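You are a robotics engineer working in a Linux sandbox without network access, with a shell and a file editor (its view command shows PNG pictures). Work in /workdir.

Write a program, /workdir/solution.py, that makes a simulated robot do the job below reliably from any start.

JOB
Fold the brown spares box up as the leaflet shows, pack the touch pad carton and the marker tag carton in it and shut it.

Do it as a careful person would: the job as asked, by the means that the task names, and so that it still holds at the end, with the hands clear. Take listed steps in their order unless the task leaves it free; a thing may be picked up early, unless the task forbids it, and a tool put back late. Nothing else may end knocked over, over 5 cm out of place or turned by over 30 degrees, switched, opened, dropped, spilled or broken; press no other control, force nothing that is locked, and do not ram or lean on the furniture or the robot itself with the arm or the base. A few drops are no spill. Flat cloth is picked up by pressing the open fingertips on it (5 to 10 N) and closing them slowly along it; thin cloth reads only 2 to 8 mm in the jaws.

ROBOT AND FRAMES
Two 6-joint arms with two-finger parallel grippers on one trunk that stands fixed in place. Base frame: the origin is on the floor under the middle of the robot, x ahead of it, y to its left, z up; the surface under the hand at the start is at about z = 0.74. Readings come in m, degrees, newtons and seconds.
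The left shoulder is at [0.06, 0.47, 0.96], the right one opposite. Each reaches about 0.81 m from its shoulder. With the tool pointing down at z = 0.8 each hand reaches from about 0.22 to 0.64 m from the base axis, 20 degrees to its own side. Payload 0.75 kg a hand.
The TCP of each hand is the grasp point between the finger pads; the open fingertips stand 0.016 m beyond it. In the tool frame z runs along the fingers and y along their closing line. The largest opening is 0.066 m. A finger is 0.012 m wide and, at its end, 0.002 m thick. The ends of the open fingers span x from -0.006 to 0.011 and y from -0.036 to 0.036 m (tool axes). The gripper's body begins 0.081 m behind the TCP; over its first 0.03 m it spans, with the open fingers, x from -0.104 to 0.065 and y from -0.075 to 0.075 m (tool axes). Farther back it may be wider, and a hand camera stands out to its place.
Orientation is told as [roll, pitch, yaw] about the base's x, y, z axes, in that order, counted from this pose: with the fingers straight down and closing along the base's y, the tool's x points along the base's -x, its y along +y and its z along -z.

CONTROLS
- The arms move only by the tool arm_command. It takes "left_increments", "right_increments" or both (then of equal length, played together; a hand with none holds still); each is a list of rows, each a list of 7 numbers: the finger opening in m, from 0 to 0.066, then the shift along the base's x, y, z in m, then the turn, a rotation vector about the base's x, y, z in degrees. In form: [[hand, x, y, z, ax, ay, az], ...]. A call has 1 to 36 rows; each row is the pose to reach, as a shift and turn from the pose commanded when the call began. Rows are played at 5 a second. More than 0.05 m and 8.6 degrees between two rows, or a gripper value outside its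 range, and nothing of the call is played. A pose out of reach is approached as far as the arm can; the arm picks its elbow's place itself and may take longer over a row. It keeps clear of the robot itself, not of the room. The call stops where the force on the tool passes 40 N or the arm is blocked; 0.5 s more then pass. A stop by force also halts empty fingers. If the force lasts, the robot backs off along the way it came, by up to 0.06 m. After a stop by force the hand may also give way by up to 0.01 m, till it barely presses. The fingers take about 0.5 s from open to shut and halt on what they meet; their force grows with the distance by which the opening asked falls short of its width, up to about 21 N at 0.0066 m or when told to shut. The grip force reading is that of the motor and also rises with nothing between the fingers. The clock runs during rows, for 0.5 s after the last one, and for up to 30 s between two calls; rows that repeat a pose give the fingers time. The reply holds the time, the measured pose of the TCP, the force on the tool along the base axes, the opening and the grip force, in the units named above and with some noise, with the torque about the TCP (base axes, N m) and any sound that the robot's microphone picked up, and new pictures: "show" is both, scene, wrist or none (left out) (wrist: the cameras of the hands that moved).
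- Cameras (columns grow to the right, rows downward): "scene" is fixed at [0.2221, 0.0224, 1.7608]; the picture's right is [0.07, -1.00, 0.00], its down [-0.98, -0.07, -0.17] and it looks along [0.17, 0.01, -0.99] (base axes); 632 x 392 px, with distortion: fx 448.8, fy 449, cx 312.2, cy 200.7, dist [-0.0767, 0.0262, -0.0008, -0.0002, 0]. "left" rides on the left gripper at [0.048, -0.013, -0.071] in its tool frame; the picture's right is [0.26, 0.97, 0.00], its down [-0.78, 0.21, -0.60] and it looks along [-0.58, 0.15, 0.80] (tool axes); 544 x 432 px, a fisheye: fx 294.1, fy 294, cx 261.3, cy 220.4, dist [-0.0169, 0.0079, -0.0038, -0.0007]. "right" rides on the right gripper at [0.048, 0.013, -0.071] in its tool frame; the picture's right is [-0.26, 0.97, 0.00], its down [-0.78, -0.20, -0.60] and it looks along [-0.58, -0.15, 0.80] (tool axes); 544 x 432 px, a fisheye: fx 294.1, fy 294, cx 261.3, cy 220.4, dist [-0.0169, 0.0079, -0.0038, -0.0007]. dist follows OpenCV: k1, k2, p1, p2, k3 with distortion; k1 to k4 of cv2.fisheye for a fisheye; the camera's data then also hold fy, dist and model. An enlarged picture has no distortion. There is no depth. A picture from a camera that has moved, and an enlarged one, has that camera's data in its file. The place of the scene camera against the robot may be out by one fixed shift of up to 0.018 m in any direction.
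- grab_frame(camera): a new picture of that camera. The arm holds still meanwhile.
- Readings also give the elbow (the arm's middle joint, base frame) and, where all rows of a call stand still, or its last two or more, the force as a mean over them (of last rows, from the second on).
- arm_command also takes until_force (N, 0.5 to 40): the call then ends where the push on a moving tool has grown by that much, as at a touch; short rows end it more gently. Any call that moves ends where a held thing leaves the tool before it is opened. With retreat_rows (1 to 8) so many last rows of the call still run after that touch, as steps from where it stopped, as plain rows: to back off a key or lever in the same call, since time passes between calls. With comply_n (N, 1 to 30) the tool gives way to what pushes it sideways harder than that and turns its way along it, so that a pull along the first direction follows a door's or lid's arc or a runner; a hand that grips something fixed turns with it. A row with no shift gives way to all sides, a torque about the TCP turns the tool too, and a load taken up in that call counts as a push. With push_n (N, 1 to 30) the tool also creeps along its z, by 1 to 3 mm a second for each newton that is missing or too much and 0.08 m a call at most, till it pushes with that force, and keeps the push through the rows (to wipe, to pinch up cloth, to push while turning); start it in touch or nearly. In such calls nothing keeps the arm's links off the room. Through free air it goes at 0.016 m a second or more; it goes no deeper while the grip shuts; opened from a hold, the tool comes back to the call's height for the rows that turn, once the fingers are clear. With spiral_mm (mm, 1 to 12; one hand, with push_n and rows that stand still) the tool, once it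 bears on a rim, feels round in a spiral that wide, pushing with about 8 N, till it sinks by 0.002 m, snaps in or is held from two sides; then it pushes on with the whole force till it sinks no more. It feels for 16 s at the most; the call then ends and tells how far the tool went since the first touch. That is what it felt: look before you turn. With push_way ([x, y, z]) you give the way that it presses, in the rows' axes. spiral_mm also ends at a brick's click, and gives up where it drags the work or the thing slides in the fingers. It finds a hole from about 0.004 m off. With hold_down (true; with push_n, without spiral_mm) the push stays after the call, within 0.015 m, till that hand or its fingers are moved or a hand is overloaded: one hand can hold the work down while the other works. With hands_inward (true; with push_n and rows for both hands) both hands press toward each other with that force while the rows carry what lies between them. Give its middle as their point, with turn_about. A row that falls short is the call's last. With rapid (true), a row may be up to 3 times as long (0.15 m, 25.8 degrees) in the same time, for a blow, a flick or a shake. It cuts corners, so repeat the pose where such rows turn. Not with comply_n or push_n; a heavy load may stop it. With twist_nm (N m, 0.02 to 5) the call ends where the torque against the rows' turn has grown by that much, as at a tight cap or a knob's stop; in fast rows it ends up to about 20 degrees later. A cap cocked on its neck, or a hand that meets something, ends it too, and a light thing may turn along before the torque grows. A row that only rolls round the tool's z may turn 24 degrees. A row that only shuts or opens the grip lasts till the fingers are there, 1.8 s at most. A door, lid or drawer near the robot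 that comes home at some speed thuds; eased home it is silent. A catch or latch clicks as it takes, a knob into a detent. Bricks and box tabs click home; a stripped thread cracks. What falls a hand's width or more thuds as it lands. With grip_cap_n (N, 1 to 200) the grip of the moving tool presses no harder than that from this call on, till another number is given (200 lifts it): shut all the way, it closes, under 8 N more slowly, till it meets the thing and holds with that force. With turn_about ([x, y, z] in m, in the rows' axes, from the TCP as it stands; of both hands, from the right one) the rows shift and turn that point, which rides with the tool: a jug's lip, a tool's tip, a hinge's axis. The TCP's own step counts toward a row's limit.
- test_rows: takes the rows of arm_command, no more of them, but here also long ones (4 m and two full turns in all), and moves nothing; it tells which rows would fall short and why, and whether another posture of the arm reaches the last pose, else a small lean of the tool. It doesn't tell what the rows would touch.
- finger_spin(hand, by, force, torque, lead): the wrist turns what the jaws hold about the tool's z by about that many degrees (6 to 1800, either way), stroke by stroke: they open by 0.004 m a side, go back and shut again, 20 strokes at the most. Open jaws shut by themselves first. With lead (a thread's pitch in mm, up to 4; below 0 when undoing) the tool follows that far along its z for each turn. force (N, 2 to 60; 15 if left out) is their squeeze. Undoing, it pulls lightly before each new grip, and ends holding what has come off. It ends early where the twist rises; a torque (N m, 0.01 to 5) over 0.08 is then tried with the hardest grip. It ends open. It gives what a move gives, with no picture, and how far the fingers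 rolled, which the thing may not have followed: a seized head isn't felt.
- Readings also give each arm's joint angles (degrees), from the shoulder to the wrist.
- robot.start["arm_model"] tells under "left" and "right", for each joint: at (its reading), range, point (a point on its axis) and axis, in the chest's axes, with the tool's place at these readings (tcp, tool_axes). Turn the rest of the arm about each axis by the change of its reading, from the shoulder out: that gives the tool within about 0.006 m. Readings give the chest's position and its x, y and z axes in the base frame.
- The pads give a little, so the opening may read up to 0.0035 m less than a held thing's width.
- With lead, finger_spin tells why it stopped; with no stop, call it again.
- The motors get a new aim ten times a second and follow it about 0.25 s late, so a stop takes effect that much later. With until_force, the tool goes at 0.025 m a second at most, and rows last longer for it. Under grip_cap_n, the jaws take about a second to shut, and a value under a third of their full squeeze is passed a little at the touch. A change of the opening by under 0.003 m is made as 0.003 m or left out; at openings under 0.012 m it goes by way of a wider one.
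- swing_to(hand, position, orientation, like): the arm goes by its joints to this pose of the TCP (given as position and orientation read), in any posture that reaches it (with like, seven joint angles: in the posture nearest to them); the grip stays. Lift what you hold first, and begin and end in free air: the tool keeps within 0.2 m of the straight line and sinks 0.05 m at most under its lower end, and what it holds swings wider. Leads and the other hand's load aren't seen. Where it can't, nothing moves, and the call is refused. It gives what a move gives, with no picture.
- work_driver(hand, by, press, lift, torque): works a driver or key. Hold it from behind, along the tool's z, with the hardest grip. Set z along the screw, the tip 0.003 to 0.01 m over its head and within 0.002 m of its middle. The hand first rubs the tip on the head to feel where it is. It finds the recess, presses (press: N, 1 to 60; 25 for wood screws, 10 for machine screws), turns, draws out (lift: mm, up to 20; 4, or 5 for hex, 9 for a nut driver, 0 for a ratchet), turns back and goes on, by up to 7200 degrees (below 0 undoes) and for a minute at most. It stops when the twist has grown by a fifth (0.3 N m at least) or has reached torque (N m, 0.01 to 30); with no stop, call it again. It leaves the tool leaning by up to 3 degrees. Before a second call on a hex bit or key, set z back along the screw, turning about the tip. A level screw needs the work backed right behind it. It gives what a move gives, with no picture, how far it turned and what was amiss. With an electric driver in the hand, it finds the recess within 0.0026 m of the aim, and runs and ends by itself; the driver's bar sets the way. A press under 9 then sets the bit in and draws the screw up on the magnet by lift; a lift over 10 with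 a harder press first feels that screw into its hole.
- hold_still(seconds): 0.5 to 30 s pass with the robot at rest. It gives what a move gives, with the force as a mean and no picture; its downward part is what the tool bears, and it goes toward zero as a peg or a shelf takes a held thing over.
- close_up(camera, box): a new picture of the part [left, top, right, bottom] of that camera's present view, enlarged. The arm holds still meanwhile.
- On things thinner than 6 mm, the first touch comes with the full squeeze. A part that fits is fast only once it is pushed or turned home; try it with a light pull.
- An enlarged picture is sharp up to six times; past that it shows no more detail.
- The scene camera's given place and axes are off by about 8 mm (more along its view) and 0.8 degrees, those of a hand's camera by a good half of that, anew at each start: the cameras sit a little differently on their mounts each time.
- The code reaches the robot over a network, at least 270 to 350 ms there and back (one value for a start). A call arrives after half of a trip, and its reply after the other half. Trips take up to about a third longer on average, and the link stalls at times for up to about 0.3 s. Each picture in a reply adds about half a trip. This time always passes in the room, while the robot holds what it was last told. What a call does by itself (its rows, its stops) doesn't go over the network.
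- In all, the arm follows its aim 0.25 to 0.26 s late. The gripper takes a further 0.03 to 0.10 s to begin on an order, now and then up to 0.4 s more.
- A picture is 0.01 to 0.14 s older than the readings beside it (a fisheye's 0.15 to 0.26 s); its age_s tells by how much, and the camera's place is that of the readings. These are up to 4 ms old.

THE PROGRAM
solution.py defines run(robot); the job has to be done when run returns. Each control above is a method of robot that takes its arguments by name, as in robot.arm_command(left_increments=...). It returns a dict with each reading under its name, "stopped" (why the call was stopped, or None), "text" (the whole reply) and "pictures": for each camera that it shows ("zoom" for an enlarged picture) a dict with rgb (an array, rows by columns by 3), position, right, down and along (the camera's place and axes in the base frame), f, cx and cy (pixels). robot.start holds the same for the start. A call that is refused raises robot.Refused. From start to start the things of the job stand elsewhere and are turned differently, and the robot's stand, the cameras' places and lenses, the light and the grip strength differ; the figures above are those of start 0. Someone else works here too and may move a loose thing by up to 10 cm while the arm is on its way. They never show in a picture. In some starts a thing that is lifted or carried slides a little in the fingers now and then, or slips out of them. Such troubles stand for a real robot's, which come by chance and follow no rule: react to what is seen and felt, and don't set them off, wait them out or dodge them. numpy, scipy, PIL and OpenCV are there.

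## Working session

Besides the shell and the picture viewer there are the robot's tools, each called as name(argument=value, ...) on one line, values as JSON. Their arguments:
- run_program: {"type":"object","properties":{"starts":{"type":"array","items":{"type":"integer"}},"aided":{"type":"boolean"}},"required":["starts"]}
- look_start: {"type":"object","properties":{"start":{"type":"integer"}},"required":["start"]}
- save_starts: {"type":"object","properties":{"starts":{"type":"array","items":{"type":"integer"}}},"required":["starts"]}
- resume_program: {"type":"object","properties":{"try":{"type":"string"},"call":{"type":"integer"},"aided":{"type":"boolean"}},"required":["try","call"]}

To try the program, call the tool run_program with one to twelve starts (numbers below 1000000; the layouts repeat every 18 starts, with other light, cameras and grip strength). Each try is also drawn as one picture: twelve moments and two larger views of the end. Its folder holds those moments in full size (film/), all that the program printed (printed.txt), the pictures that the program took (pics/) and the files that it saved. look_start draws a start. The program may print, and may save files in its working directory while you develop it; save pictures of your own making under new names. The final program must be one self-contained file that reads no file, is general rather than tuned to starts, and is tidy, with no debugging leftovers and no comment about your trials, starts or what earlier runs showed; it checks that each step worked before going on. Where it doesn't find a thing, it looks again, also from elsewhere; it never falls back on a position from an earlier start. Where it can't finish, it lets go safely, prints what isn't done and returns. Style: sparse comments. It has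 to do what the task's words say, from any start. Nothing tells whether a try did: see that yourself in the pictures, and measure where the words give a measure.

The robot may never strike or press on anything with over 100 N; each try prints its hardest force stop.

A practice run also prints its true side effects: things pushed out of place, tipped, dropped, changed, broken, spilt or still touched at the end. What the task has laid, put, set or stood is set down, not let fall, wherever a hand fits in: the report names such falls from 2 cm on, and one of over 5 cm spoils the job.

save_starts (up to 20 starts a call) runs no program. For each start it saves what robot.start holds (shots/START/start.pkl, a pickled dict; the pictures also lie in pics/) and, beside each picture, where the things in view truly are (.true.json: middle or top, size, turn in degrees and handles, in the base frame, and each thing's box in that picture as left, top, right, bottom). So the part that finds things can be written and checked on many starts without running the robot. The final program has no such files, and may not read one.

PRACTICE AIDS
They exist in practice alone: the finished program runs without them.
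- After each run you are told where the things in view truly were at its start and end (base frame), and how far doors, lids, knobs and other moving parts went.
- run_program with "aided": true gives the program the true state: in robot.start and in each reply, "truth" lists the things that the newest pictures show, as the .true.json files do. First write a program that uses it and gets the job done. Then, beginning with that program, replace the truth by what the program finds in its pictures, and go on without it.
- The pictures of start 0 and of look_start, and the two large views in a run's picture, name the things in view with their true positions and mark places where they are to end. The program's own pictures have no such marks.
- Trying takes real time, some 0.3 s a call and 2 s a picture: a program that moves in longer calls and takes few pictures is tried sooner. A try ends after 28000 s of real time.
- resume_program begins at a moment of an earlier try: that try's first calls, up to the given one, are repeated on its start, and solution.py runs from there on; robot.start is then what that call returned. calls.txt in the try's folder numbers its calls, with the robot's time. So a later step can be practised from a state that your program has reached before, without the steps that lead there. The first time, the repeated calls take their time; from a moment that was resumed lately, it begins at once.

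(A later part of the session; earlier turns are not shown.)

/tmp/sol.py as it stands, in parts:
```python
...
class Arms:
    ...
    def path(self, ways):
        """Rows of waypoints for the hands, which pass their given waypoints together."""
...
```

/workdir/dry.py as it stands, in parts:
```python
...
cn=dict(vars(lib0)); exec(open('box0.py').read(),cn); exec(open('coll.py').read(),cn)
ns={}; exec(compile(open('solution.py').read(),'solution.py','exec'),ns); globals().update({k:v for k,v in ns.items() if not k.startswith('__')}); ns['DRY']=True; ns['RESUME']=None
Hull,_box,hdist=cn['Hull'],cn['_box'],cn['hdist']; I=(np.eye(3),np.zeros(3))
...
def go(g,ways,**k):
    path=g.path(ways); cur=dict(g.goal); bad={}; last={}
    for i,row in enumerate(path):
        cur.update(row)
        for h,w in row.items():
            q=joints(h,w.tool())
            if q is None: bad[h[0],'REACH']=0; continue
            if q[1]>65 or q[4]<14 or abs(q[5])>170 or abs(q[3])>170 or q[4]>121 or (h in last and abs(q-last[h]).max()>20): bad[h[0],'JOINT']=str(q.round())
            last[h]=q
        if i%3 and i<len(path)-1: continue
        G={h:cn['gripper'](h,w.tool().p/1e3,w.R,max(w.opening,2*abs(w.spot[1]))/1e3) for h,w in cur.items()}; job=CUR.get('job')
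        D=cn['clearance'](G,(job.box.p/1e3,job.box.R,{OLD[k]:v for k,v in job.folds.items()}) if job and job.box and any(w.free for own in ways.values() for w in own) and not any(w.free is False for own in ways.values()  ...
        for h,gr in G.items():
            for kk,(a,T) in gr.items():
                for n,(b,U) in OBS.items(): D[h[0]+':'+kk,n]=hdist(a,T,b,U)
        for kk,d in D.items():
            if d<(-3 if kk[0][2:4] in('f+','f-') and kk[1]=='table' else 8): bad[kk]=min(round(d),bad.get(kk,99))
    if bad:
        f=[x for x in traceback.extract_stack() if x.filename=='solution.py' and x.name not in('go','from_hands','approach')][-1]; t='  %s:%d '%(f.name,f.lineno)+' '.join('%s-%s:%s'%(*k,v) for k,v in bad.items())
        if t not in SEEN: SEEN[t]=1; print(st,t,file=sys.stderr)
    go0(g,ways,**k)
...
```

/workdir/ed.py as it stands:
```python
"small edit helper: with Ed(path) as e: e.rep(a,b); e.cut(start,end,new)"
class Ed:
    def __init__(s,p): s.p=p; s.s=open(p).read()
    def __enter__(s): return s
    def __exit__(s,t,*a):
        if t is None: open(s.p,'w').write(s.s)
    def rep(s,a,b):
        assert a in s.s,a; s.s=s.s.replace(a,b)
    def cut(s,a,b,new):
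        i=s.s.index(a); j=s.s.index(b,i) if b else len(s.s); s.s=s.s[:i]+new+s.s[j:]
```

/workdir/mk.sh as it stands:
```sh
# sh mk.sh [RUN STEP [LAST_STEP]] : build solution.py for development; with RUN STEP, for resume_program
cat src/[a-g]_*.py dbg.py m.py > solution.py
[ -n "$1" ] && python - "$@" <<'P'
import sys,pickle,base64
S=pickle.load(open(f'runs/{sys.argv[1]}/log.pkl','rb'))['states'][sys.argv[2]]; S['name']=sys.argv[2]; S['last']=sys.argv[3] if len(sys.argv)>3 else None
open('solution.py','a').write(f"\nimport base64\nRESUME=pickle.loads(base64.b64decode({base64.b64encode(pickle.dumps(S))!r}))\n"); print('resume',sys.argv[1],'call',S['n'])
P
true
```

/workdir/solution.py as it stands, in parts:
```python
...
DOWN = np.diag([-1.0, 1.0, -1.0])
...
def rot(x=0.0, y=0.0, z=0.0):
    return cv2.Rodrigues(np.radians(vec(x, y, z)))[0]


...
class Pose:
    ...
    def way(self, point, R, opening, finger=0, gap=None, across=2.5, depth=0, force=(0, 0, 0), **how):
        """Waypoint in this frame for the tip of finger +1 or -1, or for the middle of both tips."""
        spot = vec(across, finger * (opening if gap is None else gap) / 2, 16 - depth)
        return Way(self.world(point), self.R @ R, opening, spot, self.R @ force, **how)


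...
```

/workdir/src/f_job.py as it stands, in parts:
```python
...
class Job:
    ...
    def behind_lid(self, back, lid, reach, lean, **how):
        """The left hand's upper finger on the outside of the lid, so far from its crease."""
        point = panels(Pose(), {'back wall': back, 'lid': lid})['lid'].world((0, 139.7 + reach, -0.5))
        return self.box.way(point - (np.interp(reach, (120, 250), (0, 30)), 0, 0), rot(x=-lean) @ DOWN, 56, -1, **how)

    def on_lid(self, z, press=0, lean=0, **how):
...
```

```bash
cd /workdir; rm -f v/a.png; cat > /tmp/s4.py <<'E'
import glob,os
from PIL import Image,ImageDraw
fs=sorted(glob.glob('runs/085_start248/pics/*.png'))[-9:]
W,H=544,432
S=Image.new('RGB',(W*3,H*2))
fs=[f for f in fs if 'right' not in f]
for i,f in enumerate(fs):
    im=Image.open(f).convert('RGB'); im.thumbnail((W,H)); ImageDraw.Draw(im).text((3,3),os.path.basename(f),fill='yellow'); S.paste(im,(i%3*W,i//3*H))
S.save('v/a.png')
E
python /tmp/s4.py; tail -18 runs/085_start248/calls.txt | tr '\n' ';'; sed -n 1,60p coll.py
```

```text
173 745.6 s arm_command;174 749.1 s arm_command;175 754.0 s arm_command;176 754.8 s close_up;177 761.3 s arm_command;178 765.6 s arm_command;179 771.0 s arm_command;180 775.1 s arm_command;181 775.5 s close_up;182 782.1 s arm_command;183 784.5 s arm_command;184 786.9 s arm_command;185 790.2 s arm_command;186 793.1 s arm_command;187 796.4 s arm_command;188 798.1 s arm_command;189 801.3 s arm_command;190 802.0 s close_up;from scipy.spatial import ConvexHull
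import itertools
def _box(x,y,z): return np.array(list(itertools.product(x,y,z)),float)
class Hull:
    def __init__(s,V,step=4):
        h=ConvexHull(V); s.eq=np.unique(h.equations.round(6),axis=0); P=[V[h.vertices]]
        for t,e,nb in zip(h.simplices,h.equations,h.neighbors):
            for k in range(3):
                if np.abs(h.equations[nb[k]]-e).max()>1e-6:
                    a,b=V[t[(k+1)%3]],V[t[(k+2)%3]]; P.append(np.linspace(a,b,int(np.linalg.norm(a-b)/step)+2))
        s.P=np.unique(np.vstack(P).round(3),axis=0); s.c=V.mean(0); s.r=np.linalg.norm(V-s.c,axis=1).max()
def hdist(a,Ta,b,Tb):
    "signed distance (mm, lower bound) between placed hulls"
    d=np.linalg.norm(Ta[0]@a.c+Ta[1]-Tb[0]@b.c-Tb[1])-a.r-b.r
    if d>30: return d
    f=lambda a,Ta,b,Tb:((((a.P@Ta[0].T+Ta[1]-Tb[1])@Tb[0])@b.eq[:,:3].T+b.eq[:,3]).max(1)).min()
    return min(f(a,Ta,b,Tb),f(b,Tb,a,Ta))
FING=Hull(np.vstack([_box((-3.5,8.5),(0,2),(16,)),_box((-22,26),(0,27),(-50,)),_box((-22,26),(0,40),(-65,-81))]),3)
BODY={'rail':Hull(_box((-32,32),(-75,75),(-81,-112)),8),'motor':Hull(_box((-32,32),(-38,38),(-112,-215)),10),'d405':Hull(_box((-104,-32),(-23,23),(-81,-135)),8)}
CAM={h:Hull(_box((32,65),(-13*s-15,-13*s+15),(-62,-100)),8) for h,s in SIGN.items()}
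def gripper(h,p,R,o):
    p=p*1e3; G={k:(v,(R,p)) for k,v in BODY.items()}; G['cam']=(CAM[h],(R,p))
    for sg in (1,-1): G['f%+d'%sg]=(FING,(R@np.diag([1,sg,1]),p+R[:,1]*sg*o*500))
    q=ik(h,p/1e3,R)
    if q is not None:
        _,_,O,Z=fk(h,q,True); z=(O[3]-O[2])/0.3; G['fore']=(FORE,(frame(z,Z[2]),O[3]*1e3))
    return G
FORE=Hull(_box((-28,28),(-32,32),(25,-300)),12)
def _sym(P): return P+[(-x,y) for x,y in P[::-1]]
POLY={'floor':_sym([(86.5,-91.6),(86.5,91.6)]),'Rs':[(86.5,-88.2),(134.8,-88.2),(134.8,88.2),(86.5,88.2)],'RF':[(90,-88.2),(90,-148.5),(122.5,-148.5),(133,-130),(133,-88.2)],'RB':[(90,88.2),(133,88.2),(133,124),(122.5,143),(90,143)],
 'fw':_sym([(88,-139.6),(88,-91.6)]),'wt':_sym([(84,-146.5),(84,-139.6)]),'iw':_sym([(81,-193),(83.5,-146.5)]),'bw':_sym([(86.7,91.6),(86.7,139.7)]),'lid':_sym([(82.5,139.7),(82.5,312.8)]),'fl':_sym([(77,312.8),(66,352.3)]),
 'Rw':[(81.8,146),(88,147.5),(95,151.5),(110,168),(122,188.5),(122,290),(81.8,305)]}
for a,b in(('Ls','Rs'),('LF','RF'),('LB','RB'),('Lw','Rw')): POLY[a]=[(-x,y) for x,y in POLY[b]]
PANEL={k:Hull(np.array([(x,y,z) for x,y in P for z in (0,3)],float)) for k,P in POLY.items()}
PLATE=Hull(_box((-100,172),(-600,600),(790,835)),20)
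def clearance(G,box=None):
    "G: {hand: gripper}; box: (o,B,angles); returns {pair: mm}"
    D={}
    for h,g in G.items():
        for k,(a,T) in g.items():
            D[h[0]+':'+k,'table']=(a.P@T[0][2]+T[1][2]).min()-740
            D[h[0]+':'+k,'plate']=hdist(a,T,PLATE,(np.eye(3),np.zeros(3))) if k!='fore' else 99
            if box:
                for n,(R,t) in frames(box[2]).items(): D[h[0]+':'+k,n]=hdist(a,T,PANEL[n],(box[1]@R,box[1]@t+box[0]*1e3))
    if len(G)==2:
        for (k,(a,T)),(m,(b,U)) in itertools.product(G['left'].items(),G['right'].items()): D['l:'+k,'r:'+m]=hdist(a,T,b,U)
    return D
```

View /workdir/v/a.png

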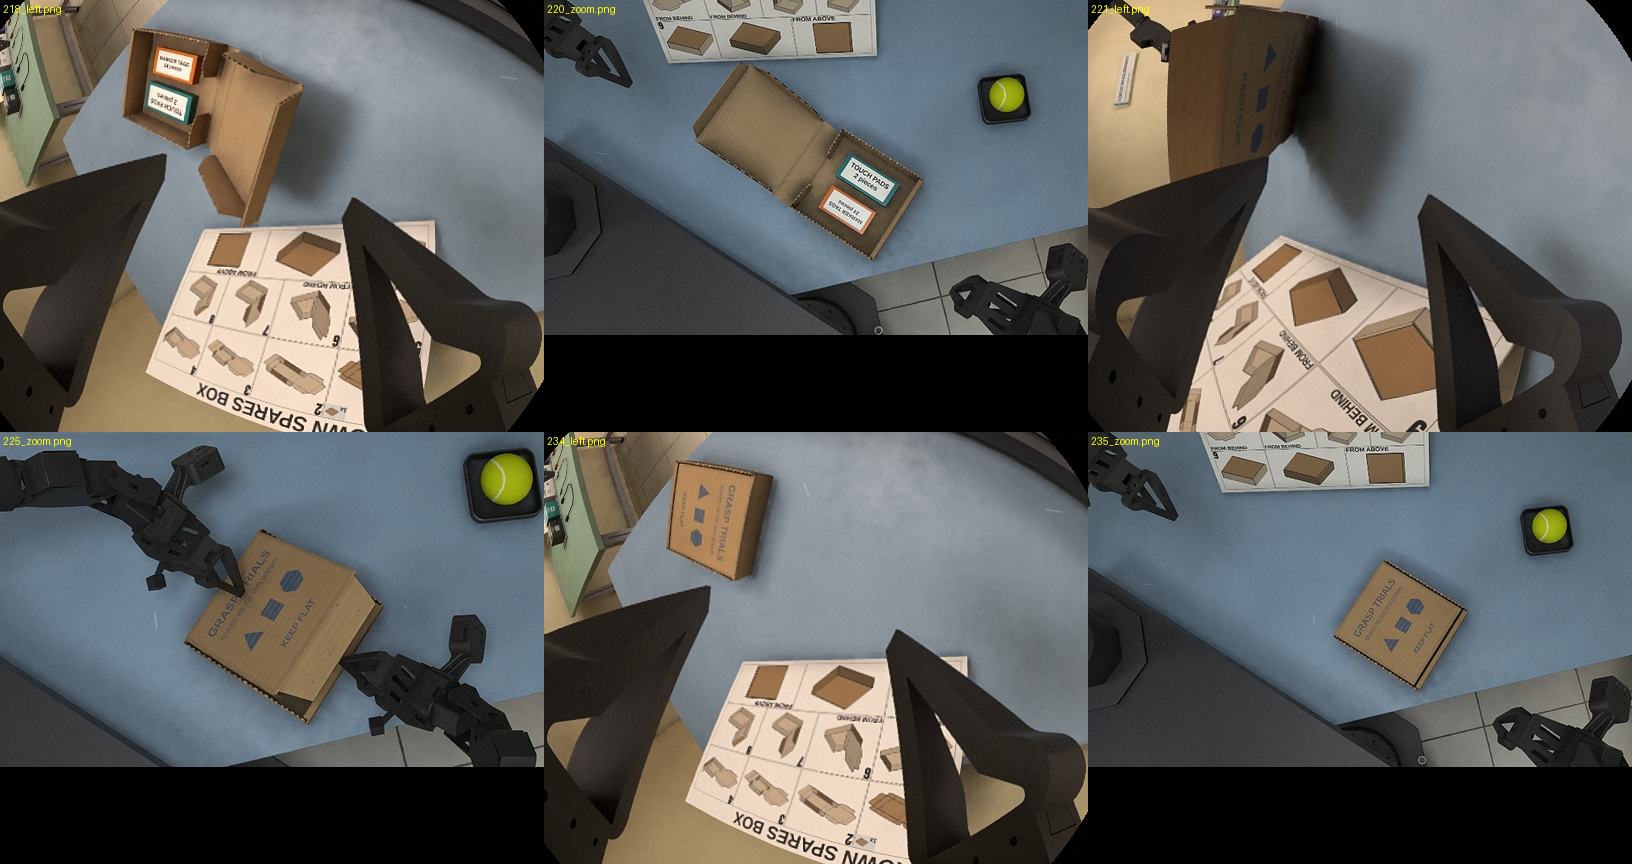

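```bash
cd /workdir; cp solution.py /tmp/final.py; sed -e "s/if d<(-3 if kk\[0\]\[2:4\] in('f+','f-') and kk\[1\]=='table' else 8)/if d<(45 if kk[1]=='leaflet' else -3 if kk[0][2:4] in('f+','f-') and kk[1]=='table' else 8)/" -e "s/open('solution.py').read()/open('\/tmp\/devbuild.py').read()/" dry.py > dry2.py; cat src/[a-g]_*.py dbg.py m.py > /tmp/devbuild.py; python dry2.py 14 2>&1 | cut -c1-220; cmp solution.py /tmp/final.py && echo untouched
```

```text
14   overview:832 l:f-1-leaflet:43
14   calibrate:849 l:d405-leaflet:45 l:cam-leaflet:34
14   calibrate:849 l:d405-leaflet:31
14   calibrate:849 l:cam-leaflet:30 l:motor-leaflet:33 l:f-1-leaflet:35 l:fore-leaflet:41 l:d405-leaflet:31 l:rail-leaflet:32
14   calibrate:849 l:d405-leaflet:35 l:f-1-leaflet:39 l:rail-leaflet:44 l:f+1-leaflet:34
14   calibrate:849 l:rail-leaflet:41 l:cam-leaflet:34
14   calibrate:849 l:fore-leaflet:37
14   drag:1036 l:fore-leaflet:35 l:d405-leaflet:38 l:rail-leaflet:35 l:f+1-leaflet:35
14   drag:1037 l:rail-leaflet:32 l:f+1-leaflet:33 l:motor-leaflet:37 l:d405-leaflet:37 l:f-1-leaflet:32
14   survey:965 l:fore-leaflet:30
14   prise_side:1071 l:motor-leaflet:38 l:cam-leaflet:35
14   survey:965 l:cam-leaflet:42 l:rail-leaflet:39 l:f+1-leaflet:34 l:f-1-leaflet:35
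14   raise_side:1119 l:cam-leaflet:37
14   raise_side:1121 l:cam-leaflet:32
14   raise_side:1123 l:f+1-leaflet:32
14   raise_side:1133 l:f+1-leaflet:35
14   survey:965 l:d405-leaflet:37 l:f+1-leaflet:34
14   prise_side:1071 l:rail-leaflet:36 l:d405-leaflet:33
14   prise_side:1073 l:fore-leaflet:32
14   prise_side:1087 l:motor-leaflet:42
14   prise_side:1087 l:motor-leaflet:32 l:rail-leaflet:40 l:f+1-leaflet:44
14   prise_side:1089 l:f+1-leaflet:44 l:rail-leaflet:41 l:motor-leaflet:31
14   survey:965 l:rail-leaflet:43 l:f+1-leaflet:32 l:fore-leaflet:41 l:motor-leaflet:35 l:d405-leaflet:45
14   raise_side:1119 l:d405-leaflet:30 l:f-1-leaflet:31 l:motor-leaflet:44 l:fore-leaflet:40
14   raise_side:1136 l:d405-leaflet:38
14   survey:965 l:d405-leaflet:33 l:f-1-leaflet:41 l:rail-leaflet:41
14   fold_ear:1165 l:d405-leaflet:31
14   survey:965 l:motor-leaflet:31 l:f-1-leaflet:42
14   fold_ear:1161 l:cam-leaflet:31
14   survey:965 l:cam-leaflet:39 l:fore-leaflet:38 l:d405-leaflet:36 l:f+1-leaflet:33
14   fold_ear:1161 l:rail-leaflet:33 l:d405-leaflet:30 l:f-1-leaflet:37
14   fold_ear:1165 l:fore-leaflet:31 l:rail-leaflet:35 l:f+1-leaflet:31
14   fold_ear:1168 l:rail-leaflet:39 l:f+1-leaflet:34 l:fore-leaflet:31
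14   survey:965 l:rail-leaflet:38 l:motor-leaflet:37 l:f-1-leaflet:42 l:f+1-leaflet:43
14   fold_ear:1161 l:rail-leaflet:32 l:motor-leaflet:42
14   fold_ear:1163 l:fore-leaflet:38
14   survey:965 l:motor-leaflet:32 l:rail-leaflet:37 l:f+1-leaflet:31 l:f-1-leaflet:38
14   roll_front:1210 l:rail-leaflet:34 l:f+1-leaflet:30 l:f-1-leaflet:31 l:motor-leaflet:40 l:d405-leaflet:42
14   roll_front:1211 l:fore-leaflet:35
14   survey:965 l:motor-leaflet:33 l:f+1-leaflet:33 l:d405-leaflet:41
14   raise_back:1274 l:d405-leaflet:25 l:f+1-leaflet:39 l:motor-leaflet:30
14   pull_home:1256 l:d405-leaflet:25
14   pull_home:1258 l:d405-leaflet:25
14   raise_back:1276 l:d405-leaflet:25
14   raise_back:1277 l:rail-leaflet:39 l:d405-leaflet:18 l:cam-leaflet:33
14   raise_back:1278 l:rail-leaflet:42 l:d405-leaflet:33
14   raise_back:1279 l:rail-leaflet:43 l:d405-leaflet:35 l:cam-leaflet:30
14   raise_back:1282 l:cam-leaflet:35 l:d405-leaflet:42 l:fore-leaflet:38 l:motor-leaflet:41
14   survey:965 l:rail-leaflet:37
14   fold_wing:1295 l:rail-leaflet:28 l:f+1-leaflet:41 l:motor-leaflet:32 l:cam-leaflet:37 l:f-1-leaflet:39 l:fore-leaflet:44
14   fold_wing:1296 l:rail-leaflet:30 l:motor-leaflet:34 l:cam-leaflet:39 l:f-1-leaflet:37 l:fore-leaflet:44
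14   fold_wing:1297 l:rail-leaflet:31 l:cam-leaflet:39
14   survey:965 l:cam-leaflet:30
14   fold_wing:1295 l:rail-leaflet:31 l:f+1-leaflet:31 l:f-1-leaflet:44
14   fold_wing:1296 l:f-1-leaflet:33 l:motor-leaflet:36
14   fold_wing:1297 l:motor-leaflet:36 l:f-1-leaflet:32 l:f+1-leaflet:31 l:cam-leaflet:36 l:fore-leaflet:32
14   fold_wing:1299 l:fore-leaflet:36 l:motor-leaflet:39 l:f+1-leaflet:43 l:d405-leaflet:31 l:rail-leaflet:42
14   release_front:1261 l:rail-leaflet:42
14   survey:965 l:rail-leaflet:43
14   fold_flap:1312 l:f+1-leaflet:41 l:fore-leaflet:31
14   fold_flap:1314 l:fore-leaflet:31 l:cam-leaflet:30
14   fold_flap:1315 l:cam-leaflet:30 l:motor-leaflet:38
14   release_front:1261 l:motor-leaflet:38
14   survey:965 l:motor-leaflet:42
14 fetch marker tag carton [589. -59. 740.] [ 540. -180.  848.]
14   shut:1478 l:f+1-leaflet:43 l:motor-leaflet:37 l:d405-leaflet:14 l:rail-leaflet:37
14   shut:1480 l:rail-leaflet:36 l:motor-leaflet:38 l:d405-leaflet:12 l:cam-leaflet:39
14   shut:1483 l:cam-leaflet:31
14   shut:1494 l:cam-leaflet:39
14   survey:965 l:cam-leaflet:36 l:f-1-leaflet:44
14 The box is folded, packed and shut. tries 1221111100111131 
untouched
```

```bash
cd /workdir; cp -r src old/src_083; for v in "(120, 160, 250), (0, 9, 55)" "(120, 160, 250), (0, 9, 70)"; do cat src/[a-g]_*.py dbg.py m.py | sed "s/np.interp(reach, (120, 250), (0, 30))/np.interp(reach, $v)/" > /tmp/devbuild.py; echo "$v"; python dry2.py 14 0 2>&1 | grep -E "shut" | cut -c1-220; done; grep -n "def shut" -A32 src/f_job.py | grep -n "lid(" 
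```

```text
(120, 160, 250), (0, 9, 55)
14   shut:1478 l:f+1-leaflet:44 l:motor-leaflet:33 l:d405-leaflet:32 l:fore-leaflet:41
14   shut:1480 l:d405-leaflet:24 l:cam-leaflet:39
14   shut:1483 l:cam-leaflet:31
14   shut:1494 l:cam-leaflet:39
0   shut:1478 r:d405-leaflet:38 r:f+1-leaflet:43
0   shut:1480 r:d405-leaflet:32 r:f+1-leaflet:31 r:rail-leaflet:31 r:f-1-leaflet:38
0   shut:1482 r:rail-leaflet:31 r:f-1-leaflet:39 l:rail-leaflet:37 l:f+1-leaflet:40 l:f-1-leaflet:31 l:motor-leaflet:41
0   shut:1483 l:motor-leaflet:30 r:rail-leaflet:31 r:f-1-leaflet:39
0   shut:1485 r:rail-leaflet:30 r:f-1-leaflet:31 r:d405-leaflet:31 r:f+1-leaflet:32
0   shut:1489 r:f-1-leaflet:31
0   shut:1491 r:motor-leaflet:35
0   shut:1494 r:motor-leaflet:37
14 The box is folded, packed and shut. tries 1221111100111131 
0 The box is folded, packed and shut. tries 1221111100111121 
(120, 160, 250), (0, 9, 70)
14   shut:1478 l:f-1-leaflet:32 l:d405-leaflet:42 l:fore-leaflet:38
14   shut:1480 l:motor-leaflet:41 l:d405-leaflet:31 l:fore-leaflet:31
14   shut:1483 l:cam-leaflet:31
14   shut:1494 l:cam-leaflet:39
0   shut:1478 r:d405-leaflet:38 r:f+1-leaflet:43
0   shut:1480 r:d405-leaflet:32 r:f+1-leaflet:31 r:rail-leaflet:31 r:f-1-leaflet:38
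0   shut:1482 r:rail-leaflet:31 r:f-1-leaflet:39 l:rail-leaflet:37 l:f+1-leaflet:40 l:f-1-leaflet:31 l:motor-leaflet:41
0   shut:1483 l:motor-leaflet:30 r:rail-leaflet:31 r:f-1-leaflet:39
0   shut:1485 r:rail-leaflet:30 r:f-1-leaflet:31 r:d405-leaflet:31 r:f+1-leaflet:32
0   shut:1489 r:f-1-leaflet:31
0   shut:1491 r:motor-leaflet:35
0   shut:1494 r:motor-leaflet:37
14 The box is folded, packed and shut. tries 1221111100111131 
0 The box is folded, packed and shut. tries 1221111100111121 
10:583-            return lid(back, bend, reach, 62, step=12)
14:587-            return lid(90, angle, 46, np.interp(angle, (0, 54), (62, 45)), force=force, step=4)
17:590-            return lid(90, 54, 46, 45, force=(0, -1 - push, -3))
29:602-                       'left': [lid(15, 0, 260, 62).raised(z, free=True) for z in (130, 50)]})
31:604-                 'left': [lid(20, 0, 250, 62), lid(start - 8, bend, 160 - bend, 62, step=12)]})
```

```bash
cd /workdir; cat > /tmp/e.py <<'E'
from ed import Ed
with Ed('src/f_job.py') as e:
    e.rep("""        return self.box.way(point - (np.interp(reach, (120, 250), (0, 30)), 0, 0), rot(x=-lean) @ DOWN, 56, -1, **how)
""","""        nearer = np.interp(reach, (120, 160, 250), (0, 9, 70))
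        return self.box.way(point - (nearer, 0, 0), rot(x=-lean) @ DOWN, 56, -1, **how)
""")
E
python /tmp/e.py; sh mk.sh; python dry.py 0 5 9 14 2>&1 | cut -c1-200; cat src/[a-g]_*.py > solution.py; cp solution.py old/solution_086.py; diff solution.py old/solution_083.py
```

```text
5   roll_front:1212 r:rail-touch :7
5   roll_front:1213 r:rail-touch :7
14 fetch marker tag carton [589. -59. 740.] [ 540. -180.  848.]
0 The box is folded, packed and shut. tries 1221111100111121 
5 The box is folded, packed and shut. tries 1221111100111121 
9 The box is folded, packed and shut. tries 1221111100111121 
14 The box is folded, packed and shut. tries 1221111100111131 
1445,1446c1445
<         nearer = np.interp(reach, (120, 160, 250), (0, 9, 70))
<         return self.box.way(point - (nearer, 0, 0), rot(x=-lean) @ DOWN, 56, -1, **how)
---
>         return self.box.way(point - (np.interp(reach, (120, 250), (0, 30)), 0, 0), rot(x=-lean) @ DOWN, 56, -1, **how)
```

run_program(starts=[250,251,252,253,254,255,256,257,264,266,284,302])

```text
start 250: the program ran to its end; ended at 783 s after 182 calls; force stops 0; side effects: none; picture: runs/086_start250/film.png
truly, at the start (base frame, m): brown spares box middle [0.383, -0.012, 0.741], turned -8.0 degrees; touch pad carton middle [0.286, -0.315, 0.749], turned 4.0 degrees; brown spares box inside top [0.383, -0.01, 0.743], turned -8.0 degrees; marker tag carton middle [0.551, -0.244, 0.749], turned 136.0 degrees; brown spares box back wall middle [0.398, 0.103, 0.741], turned to -0.0 degrees (shut 90.0, open 0.0); brown spares box left side middle [0.273, 0.003, 0.741], turned to 0.0 degrees (shut 90.0, open 0.0); brown spares box left back ear middle [0.289, 0.117, 0.741], turned to 0.0 degrees (shut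 90.0, open 0.0); tennis ball middle [0.509, -0.37, 0.777], turned -90.0 degrees; brown spares box right side middle [0.493, -0.026, 0.741], turned to 0.0 degrees (shut 90.0, open 0.0); brown spares box right back ear middle [0.508, 0.088, 0.741], turned to 0.0 degrees (shut 90.0, open 0.0); brown spares box front wall middle [0.368, -0.126, 0.741], turned to -0.0 degrees (shut 90.0, open 0.0); brown spares box lid middle [0.413, 0.213, 0.741], turned to 0.0 degrees (shut 90.0, open 0.0); brown spares box left front ear middle [0.258, -0.113, 0.741], turned to -0.0 degrees (shut 90.0, open 0.0); brown spares box left lid wing middle [0.313, 0.229, 0.741], turned to 0.0 degrees (shut 90.0, open 0.0); brown spares box wall top middle [0.364, -0.153, 0.741], turned to -0.0 degrees (shut 90.0, open 0.0); small black dish middle [0.509, -0.37, 0.75], turned -90.0 degrees
truly, at the end (base frame, m): brown spares box middle [0.403, 0.037, 0.741], turned 0.0 degrees; brown spares box wall top middle [0.403, -0.051, 0.79], turned to 81.8 degrees (shut 90.0, open 0.0); brown spares box front wall middle [0.403, -0.054, 0.766], turned to 89.5 degrees (shut 90.0, open 0.0); brown spares box lid flap middle [0.403, -0.043, 0.77], turned to 87.3 degrees (shut 90.0, open 0.0); brown spares box inner wall middle [0.403, -0.047, 0.767], turned to 97.2 degrees (shut 90.0, open 0.0); tennis ball middle [0.509, -0.37, 0.777], turned -90.0 degrees; brown spares box lid middle [0.403, 0.044, 0.79], turned to 92.3 degrees (shut 90.0, open 0.0); brown spares box left lid wing middle [0.321, 0.041, 0.771], turned to 90.4 degrees (shut 90.0, open 0.0); brown spares box left side middle [0.316, 0.037, 0.766], turned to 89.7 degrees (shut 90.0, open 0.0); small black dish middle [0.509, -0.37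, 0.75], turned -90.0 degrees; brown spares box right lid wing middle [0.484, 0.042, 0.771], turned to 91.7 degrees (shut 90.0, open 0.0); brown spares box right side middle [0.489, 0.038, 0.766], turned to 89.2 degrees (shut 90.0, open 0.0); brown spares box back wall middle [0.402, 0.13, 0.766], turned to 87.5 degrees (shut 90.0, open 0.0)
truly, parts that move: brown spares box back wall turns from 90 (shut) to 0 (open) degrees: -0 at the start, -2.2 to 90.6 on the way, 87.5 at the end; brown spares box left side turns from 90 (shut) to 0 (open) degrees: 0 at the start, 0 to 156 on the way, 89.7 at the end; brown spares box left back ear turns from 90 (shut) to 0 (open) degrees: 0 at the start, -62.6 to 159.3 on the way, 90.8 at the end; brown spares box right side turns from 90 (shut) to 0 (open) degrees: 0 at the start, 0 to 147.9 on the way, 89.2 at the end; brown spares box right back ear turns from 90 (shut) to 0 (open) degrees: 0 at the start, -32.6 to 159.7 on the way, 90.9 at the end; brown spares box front wall turns from 90 (shut) to 0 (open) degrees: -0 at the start, -0 to 90.6 on the way, 89.5 at the end; brown spares box lid turns from 90 (shut) to 0 (open) degrees: 0 at the start, -5.5 to 92.3 on the way, 92.3 at the end; brown spares box left front ear turns from 90 (shut) to 0 (open) degrees: -0 at the start, -62.6 to 152.5 on the way, 89.6 at the end
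The box is folded, packed and shut.

start 251: the program ran to its end; ended at 795 s after 188 calls; force stops 0; side effects: none; picture: runs/086_start251/film.png
truly, at the start (base frame, m): brown spares box middle [0.339, 0.039, 0.741], turned 26.0 degrees; touch pad carton middle [0.492, -0.244, 0.749], turned -71.0 degrees; brown spares box inside top [0.339, 0.04, 0.743], turned 26.0 degrees; marker tag carton middle [0.233, -0.246, 0.749], turned 28.0 degrees; brown spares box back wall middle [0.288, 0.143, 0.741], turned to -0.0 degrees (shut 90.0, open 0.0); brown spares box right side middle [0.439, 0.088, 0.741], turned to 0.0 degrees (shut 90.0, open 0.0); brown spares box right back ear middle [0.387, 0.191, 0.741], turned to 0.0 degrees (shut 90.0, open 0.0); brown spares box left side middle [0.24, -0.01, 0.741], turned to 0.0 degrees (shut 90.0, open 0.0); tennis ball middle [0.292, -0.426, 0.777], turned -55.0 degrees; brown spares box front wall middle [0.391, -0.065, 0.741], turned to -0.0 degrees (shut 90.0, open 0.0); brown spares box left back ear middle [0.189, 0.093, 0.741], turned to 0.0 degrees (shut 90.0, open 0.0); brown spares box wall top middle [0.403, -0.089, 0.741], turned to -0.0 degrees (shut 90.0, open 0.0); brown spares box right front ear middle [0.491, -0.017, 0.741], turned to -0.0 degrees (shut 90.0, open 0.0); small black dish middle [0.292, -0.426, 0.75], turned -55.0 degrees; brown spares box left front ear middle [0.293, -0.115, 0.741], turned to -0.0 degrees (shut 90.0, open 0.0); brown spares box inner wall middle [0.415, -0.113, 0.741], turned to 0.0 degrees (shut 90.0, open 0.0)
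truly, at the end (base frame, m): brown spares box inside top [0.4, 0.037, 0.743], turned -1.0 degrees; brown spares box wall top middle [0.399, -0.053, 0.79], turned to 81.8 degrees (shut 90.0, open 0.0); brown spares box front wall middle [0.399, -0.057, 0.766], turned to 89.5 degrees (shut 90.0, open 0.0); brown spares box lid flap middle [0.399, -0.045, 0.77], turned to 87.5 degrees (shut 90.0, open 0.0); brown spares box inner wall middle [0.399, -0.05, 0.767], turned to 97.2 degrees (shut 90.0, open 0.0); tennis ball middle [0.292, -0.426, 0.777], turned -55.0 degrees; small black dish middle [0.292, -0.426, 0.75], turned -55.0 degrees; brown spares box lid middle [0.4, 0.042, 0.79], turned to 92.2 degrees (shut 90.0, open 0.0); brown spares box left lid wing middle [0.318, 0.039, 0.771], turned to 91.1 degrees (shut 90.0, open 0.0); brown spares box left side middle [0.313, 0.036, 0.766], turned to 89.4 degrees (shut 90.0, open 0.0); brown spares box right lid wing middle [0.481, 0.038, 0.771], turned to 91.9 degrees (shut 90.0, open 0.0); brown spares box right side middle [0.487, 0.034, 0.766], turned to 89.2 degrees (shut 90.0, open 0.0); brown spares box back wall middle [0.401, 0.128, 0.766], turned to 87.7 degrees (shut 90.0, open 0.0)
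truly, parts that move: brown spares box back wall turns from 90 (shut) to 0 (open) degrees: -0 at the start, -2.2 to 90.6 on the way, 87.7 at the end; brown spares box right side turns from 90 (shut) to 0 (open) degrees: 0 at the start, 0 to 145.4 on the way, 89.2 at the end; brown spares box right back ear turns from 90 (shut) to 0 (open) degrees: 0 at the start, -25.5 to 157.9 on the way, 92.2 at the end; brown spares box left side turns from 90 (shut) to 0 (open) degrees: 0 at the start, 0 to 151.3 on the way, 89.4 at the end; brown spares box front wall turns from 90 (shut) to 0 (open) degrees: -0 at the start, -0 to 90.6 on the way, 89.5 at the end; brown spares box left back ear turns from 90 (shut) to 0 (open) degrees: 0 at the start, -46.3 to 160.5 on the way, 92.1 at the end; brown spares box wall top turns from 90 (shut) to 0 (open) degrees: -0 at the start, -0 to 97.7 on the way, 81.8 at the end; brown spares box right front ear turns from 90 (shut) to 0 (open) degrees: -0 at the start, -25.5 to 156.3 on the way, 89.7 at the end
The box is folded, packed and shut.

start 252: the program ran to its end; ended at 774 s after 182 calls; force stops 0; side effects: none; picture: runs/086_start252/film.png
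truly, at the start (base frame, m): brown spares box middle [0.353, 0.09, 0.741], turned 7.0 degrees; touch pad carton middle [0.399, -0.21, 0.749], turned 90.0 degrees; brown spares box inside top [0.353, 0.092, 0.743], turned 7.0 degrees; marker tag carton middle [0.566, -0.256, 0.749], turned 21.0 degrees; tennis ball middle [0.31, -0.326, 0.777], turned -84.0 degrees; brown spares box left side middle [0.243, 0.076, 0.741], turned to 0.0 degrees (shut 90.0, open 0.0); brown spares box front wall middle [0.368, -0.025, 0.741], turned to -0.0 degrees (shut 90.0, open 0.0); brown spares box back wall middle [0.339, 0.205, 0.741], turned to -0.0 degrees (shut 90.0, open 0.0); brown spares box right side middle [0.463, 0.104, 0.741], turned to 0.0 degrees (shut 90.0, open 0.0); small black dish middle [0.31, -0.326, 0.75], turned -84.0 degrees; brown spares box wall top middle [0.371, -0.052, 0.741], turned to -0.0 degrees (shut 90.0, open 0.0); brown spares box left back ear middle [0.229, 0.191, 0.741], turned to 0.0 degrees (shut 90.0, open 0.0); brown spares box left front ear middle [0.258, -0.04, 0.741], turned to -0.0 degrees (shut 90.0, open 0.0); brown spares box right back ear middle [0.448, 0.218, 0.741], turned to 0.0 degrees (shut 90.0, open 0.0); brown spares box right front ear middle [0.477, -0.013, 0.741], turned to -0.0 degrees (shut 90.0, open 0.0); brown spares box inner wall middle [0.374, -0.079, 0.741], turned to 0.0 degrees (shut 90.0, open 0.0)
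truly, at the end (base frame, m): brown spares box middle [0.404, 0.033, 0.741], turned 1.0 degrees; brown spares box inside top [0.404, 0.035, 0.743], turned 1.0 degrees; tennis ball middle [0.31, -0.326, 0.777], turned -84.0 degrees; brown spares box wall top middle [0.405, -0.055, 0.79], turned to 82.2 degrees (shut 90.0, open 0.0); small black dish middle [0.31, -0.326, 0.75], turned -84.0 degrees; brown spares box front wall middle [0.405, -0.059, 0.766], turned to 89.5 degrees (shut 90.0, open 0.0); brown spares box lid flap middle [0.405, -0.047, 0.77], turned to 87.5 degrees (shut 90.0, open 0.0); brown spares box inner wall middle [0.405, -0.051, 0.767], turned to 96.9 degrees (shut 90.0, open 0.0); brown spares box lid middle [0.404, 0.04, 0.79], turned to 92.2 degrees (shut 90.0, open 0.0); brown spares box left lid wing middle [0.322, 0.036, 0.771], turned to 90.8 degrees (shut 90.0, open 0.0); brown spares box left side middle [0.317, 0.032, 0.766], turned to 89.5 degrees (shut 90.0, open 0.0); brown spares box right lid wing middle [0.485, 0.038, 0.771], turned to 91.4 degrees (shut 90.0, open 0.0); brown spares box right side middle [0.491, 0.034, 0.766], turned to 89.2 degrees (shut 90.0, open 0.0); brown spares box back wall middle [0.403, 0.126, 0.766], turned to 87.6 degrees (shut 90.0, open 0.0)
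truly, parts that move: brown spares box left side turns from 90 (shut) to 0 (open) degrees: 0 at the start, 0 to 153.8 on the way, 89.5 at the end; brown spares box front wall turns from 90 (shut) to 0 (open) degrees: -0 at the start, -0 to 90.6 on the way, 89.5 at the end; brown spares box back wall turns from 90 (shut) to 0 (open) degrees: -0 at the start, -2.3 to 90.6 on the way, 87.6 at the end; brown spares box right side turns from 90 (shut) to 0 (open) degrees: 0 at the start, 0 to 149.2 on the way, 89.2 at the end; brown spares box wall top turns from 90 (shut) to 0 (open) degrees: -0 at the start, -0 to 97.8 on the way, 82.2 at the end; brown spares box left back ear turns from 90 (shut) to 0 (open) degrees: 0 at the start, -55.1 to 159.7 on the way, 91.8 at the end; brown spares box left front ear turns from 90 (shut) to 0 (open) degrees: -0 at the start, -55.2 to 154 on the way, 89.6 at the end; brown spares box right back ear turns from 90 (shut) to 0 (open) degrees: 0 at the start, -38 to 158.7 on the way, 91.7 at the end
The box is folded, packed and shut.

start 253: the program ran to its end; ended at 773 s after 182 calls; force stops 0; side effects: none; picture: runs/086_start253/film.png
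truly, at the start (base frame, m): brown spares box middle [0.391, -0.032, 0.741], turned 10.0 degrees; touch pad carton middle [0.334, -0.319, 0.749], turned 132.0 degrees; brown spares box inside top [0.39, -0.03, 0.743], turned 10.0 degrees; marker tag carton middle [0.524, -0.292, 0.749], turned -108.0 degrees; brown spares box left back ear middle [0.261, 0.062, 0.741], turned to 0.0 degrees (shut 90.0, open 0.0); brown spares box left side middle [0.282, -0.051, 0.741], turned to 0.0 degrees (shut 90.0, open 0.0); brown spares box back wall middle [0.37, 0.082, 0.741], turned to -0.0 degrees (shut 90.0, open 0.0); tennis ball middle [0.486, -0.426, 0.777], turned -54.0 degrees; brown spares box left front ear middle [0.303, -0.167, 0.741], turned to -0.0 degrees (shut 90.0, open 0.0); brown spares box inner wall middle [0.421, -0.199, 0.741], turned to 0.0 degrees (shut 90.0, open 0.0); brown spares box left lid wing middle [0.251, 0.176, 0.741], turned to 0.0 degrees (shut 90.0, open 0.0); brown spares box wall top middle [0.416, -0.172, 0.741], turned to -0.0 degrees (shut 90.0, open 0.0); brown spares box lid middle [0.35, 0.191, 0.741], turned to 0.0 degrees (shut 90.0, open 0.0); small black dish middle [0.486, -0.426, 0.75], turned -54.0 degrees; brown spares box front wall middle [0.411, -0.146, 0.741], turned to -0.0 degrees (shut 90.0, open 0.0); brown spares box right back ear middle [0.479, 0.101, 0.741], turned to 0.0 degrees (shut 90.0, open 0.0)
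truly, at the end (base frame, m): brown spares box middle [0.403, 0.041, 0.741], turned 1.0 degrees; brown spares box inside top [0.403, 0.043, 0.743], turned 1.0 degrees; brown spares box wall top middle [0.404, -0.047, 0.79], turned to 82.3 degrees (shut 90.0, open 0.0); brown spares box front wall middle [0.404, -0.05, 0.766], turned to 89.4 degrees (shut 90.0, open 0.0); brown spares box inner wall middle [0.404, -0.043, 0.767], turned to 96.7 degrees (shut 90.0, open 0.0); brown spares box lid flap middle [0.404, -0.039, 0.769], turned to 87.7 degrees (shut 90.0, open 0.0); brown spares box lid middle [0.403, 0.048, 0.789], turned to 92.1 degrees (shut 90.0, open 0.0); brown spares box left lid wing middle [0.321, 0.044, 0.77], turned to 91.0 degrees (shut 90.0, open 0.0); brown spares box left side middle [0.316, 0.04, 0.766], turned to 89.2 degrees (shut 90.0, open 0.0); tennis ball middle [0.486, -0.426, 0.777], turned -54.0 degrees; small black dish middle [0.486, -0.426, 0.75], turned -54.0 degrees; brown spares box right lid wing middle [0.484, 0.046, 0.77], turned to 90.9 degrees (shut 90.0, open 0.0); brown spares box right side middle [0.489, 0.043, 0.766], turned to 89.2 degrees (shut 90.0, open 0.0); brown spares box back wall middle [0.401, 0.134, 0.766], turned to 88.1 degrees (shut 90.0, open 0.0)
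truly, parts that move: brown spares box left back ear turns from 90 (shut) to 0 (open) degrees: 0 at the start, -51.3 to 160.7 on the way, 93 at the end; brown spares box left side turns from 90 (shut) to 0 (open) degrees: 0 at the start, 0 to 152.6 on the way, 89.2 at the end; brown spares box back wall turns from 90 (shut) to 0 (open) degrees: -0 at the start, -2.3 to 90.6 on the way, 88.1 at the end; brown spares box left front ear turns from 90 (shut) to 0 (open) degrees: -0 at the start, -51.3 to 152.7 on the way, 89.9 at the end; brown spares box inner wall turns from 90 (shut) to 0 (open) degrees: 0 at the start, 0 to 111.3 on the way, 96.7 at the end; brown spares box left lid wing turns from 90 (shut) to 0 (open) degrees: 0 at the start, 0 to 152.6 on the way, 91 at the end; brown spares box wall top turns from 90 (shut) to 0 (open) degrees: -0 at the start, -0 to 97.9 on the way, 82.3 at the end; brown spares box lid turns from 90 (shut) to 0 (open) degrees: 0 at the start, -6.4 to 92.1 on the way, 92.1 at the end
The box is folded, packed and shut.

start 254: the program ran to its end; ended at 809 s after 190 calls; force stops 0; side effects: none; picture: runs/086_start254/film.png
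truly, at the start (base frame, m): brown spares box middle [0.493, -0.015, 0.741], turned 12.0 degrees; touch pad carton middle [0.372, -0.286, 0.749], turned -77.0 degrees; brown spares box inside top [0.492, -0.014, 0.743], turned 12.0 degrees; marker tag carton middle [0.53, -0.281, 0.749], turned -49.0 degrees; brown spares box left back ear middle [0.361, 0.074, 0.741], turned to 0.0 degrees (shut 90.0, open 0.0); brown spares box left lid wing middle [0.346, 0.188, 0.741], turned to 0.0 degrees (shut 90.0, open 0.0); brown spares box left side middle [0.384, -0.038, 0.741], turned to 0.0 degrees (shut 90.0, open 0.0); brown spares box back wall middle [0.469, 0.098, 0.741], turned to -0.0 degrees (shut 90.0, open 0.0); brown spares box lid middle [0.446, 0.206, 0.741], turned to 0.0 degrees (shut 90.0, open 0.0); brown spares box left front ear middle [0.409, -0.153, 0.741], turned to -0.0 degrees (shut 90.0, open 0.0); brown spares box right back ear middle [0.577, 0.12, 0.741], turned to 0.0 degrees (shut 90.0, open 0.0); tennis ball middle [0.404, -0.461, 0.777], turned -119.0 degrees; brown spares box lid flap middle [0.424, 0.31, 0.741], turned to 0.0 degrees (shut 90.0, open 0.0); brown spares box right lid wing middle [0.543, 0.23, 0.741], turned to 0.0 degrees (shut 90.0, open 0.0); brown spares box inner wall middle [0.528, -0.182, 0.741], turned to 0.0 degrees (shut 90.0, open 0.0); brown spares box wall top middle [0.523, -0.155, 0.741], turned to -0.0 degrees (shut 90.0, open 0.0)
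truly, at the end (base frame, m): brown spares box middle [0.404, 0.036, 0.741], turned 0.0 degrees; brown spares box inside top [0.404, 0.037, 0.743], turned 0.0 degrees; brown spares box wall top middle [0.405, -0.053, 0.79], turned to 82.2 degrees (shut 90.0, open 0.0); brown spares box front wall middle [0.405, -0.056, 0.766], turned to 89.5 degrees (shut 90.0, open 0.0); brown spares box lid flap middle [0.405, -0.045, 0.771], turned to 87.1 degrees (shut 90.0, open 0.0); brown spares box inner wall middle [0.405, -0.049, 0.767], turned to 96.9 degrees (shut 90.0, open 0.0); brown spares box lid middle [0.404, 0.043, 0.79], turned to 92.4 degrees (shut 90.0, open 0.0); tennis ball middle [0.404, -0.461, 0.777], turned -119.0 degrees; brown spares box left lid wing middle [0.322, 0.039, 0.771], turned to 90.5 degrees (shut 90.0, open 0.0); brown spares box left side middle [0.317, 0.035, 0.766], turned to 89.2 degrees (shut 90.0, open 0.0); small black dish middle [0.404, -0.461, 0.75], turned -119.0 degrees; brown spares box right lid wing middle [0.486, 0.04, 0.771], turned to 91.2 degrees (shut 90.0, open 0.0); brown spares box right side middle [0.491, 0.036, 0.766], turned to 90.1 degrees (shut 90.0, open 0.0); brown spares box back wall middle [0.404, 0.128, 0.766], turned to 87.3 degrees (shut 90.0, open 0.0)
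truly, parts that move: brown spares box left back ear turns from 90 (shut) to 0 (open) degrees: 0 at the start, -68.8 to 158.6 on the way, 89.5 at the end; brown spares box left lid wing turns from 90 (shut) to 0 (open) degrees: 0 at the start, 0 to 152 on the way, 90.5 at the end; brown spares box left side turns from 90 (shut) to 0 (open) degrees: 0 at the start, 0 to 157.9 on the way, 89.2 at the end; brown spares box back wall turns from 90 (shut) to 0 (open) degrees: -0 at the start, -2.3 to 90.8 on the way, 87.3 at the end; brown spares box lid turns from 90 (shut) to 0 (open) degrees: 0 at the start, -7.7 to 92.4 on the way, 92.4 at the end; brown spares box left front ear turns from 90 (shut) to 0 (open) degrees: -0 at the start, -68.9 to 153.2 on the way, 89.6 at the end; brown spares box right back ear turns from 90 (shut) to 0 (open) degrees: 0 at the start, -67.4 to 157.1 on the way, 89.4 at the end; brown spares box lid flap turns from 90 (shut) to 0 (open) degrees: 0 at the start, -17.3 to 114.5 on the way, 87.1 at the end
Looking again, since the marker tag carton is not squarely in the fingers.
The box is folded, packed and shut.

start 255: the program ran to its end; ended at 791 s after 185 calls; force stops 0; side effects: none; picture: runs/086_start255/film.png
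truly, at the start (base frame, m): brown spares box middle [0.466, 0.038, 0.741], turned 15.0 degrees; touch pad carton middle [0.341, -0.302, 0.749], turned -11.0 degrees; brown spares box inside top [0.466, 0.04, 0.743], turned 15.0 degrees; marker tag carton middle [0.533, -0.267, 0.749], turned -124.0 degrees; brown spares box left back ear middle [0.329, 0.12, 0.741], turned to 0.0 degrees (shut 90.0, open 0.0); brown spares box left side middle [0.359, 0.009, 0.741], turned to 0.0 degrees (shut 90.0, open 0.0); brown spares box back wall middle [0.435, 0.15, 0.741], turned to -0.0 degrees (shut 90.0, open 0.0); brown spares box left lid wing middle [0.308, 0.232, 0.741], turned to 0.0 degrees (shut 90.0, open 0.0); brown spares box lid middle [0.406, 0.256, 0.741], turned to 0.0 degrees (shut 90.0, open 0.0); brown spares box left front ear middle [0.391, -0.105, 0.741], turned to -0.0 degrees (shut 90.0, open 0.0); brown spares box front wall middle [0.497, -0.074, 0.741], turned to -0.0 degrees (shut 90.0, open 0.0); brown spares box right back ear middle [0.542, 0.178, 0.741], turned to 0.0 degrees (shut 90.0, open 0.0); brown spares box right side middle [0.573, 0.067, 0.741], turned to 0.0 degrees (shut 90.0, open 0.0); brown spares box wall top middle [0.504, -0.1, 0.741], turned to -0.0 degrees (shut 90.0, open 0.0); brown spares box right lid wing middle [0.502, 0.286, 0.741], turned to 0.0 degrees (shut 90.0, open 0.0); brown spares box inner wall middle [0.511, -0.126, 0.741], turned to 0.0 degrees (shut 90.0, open 0.0)
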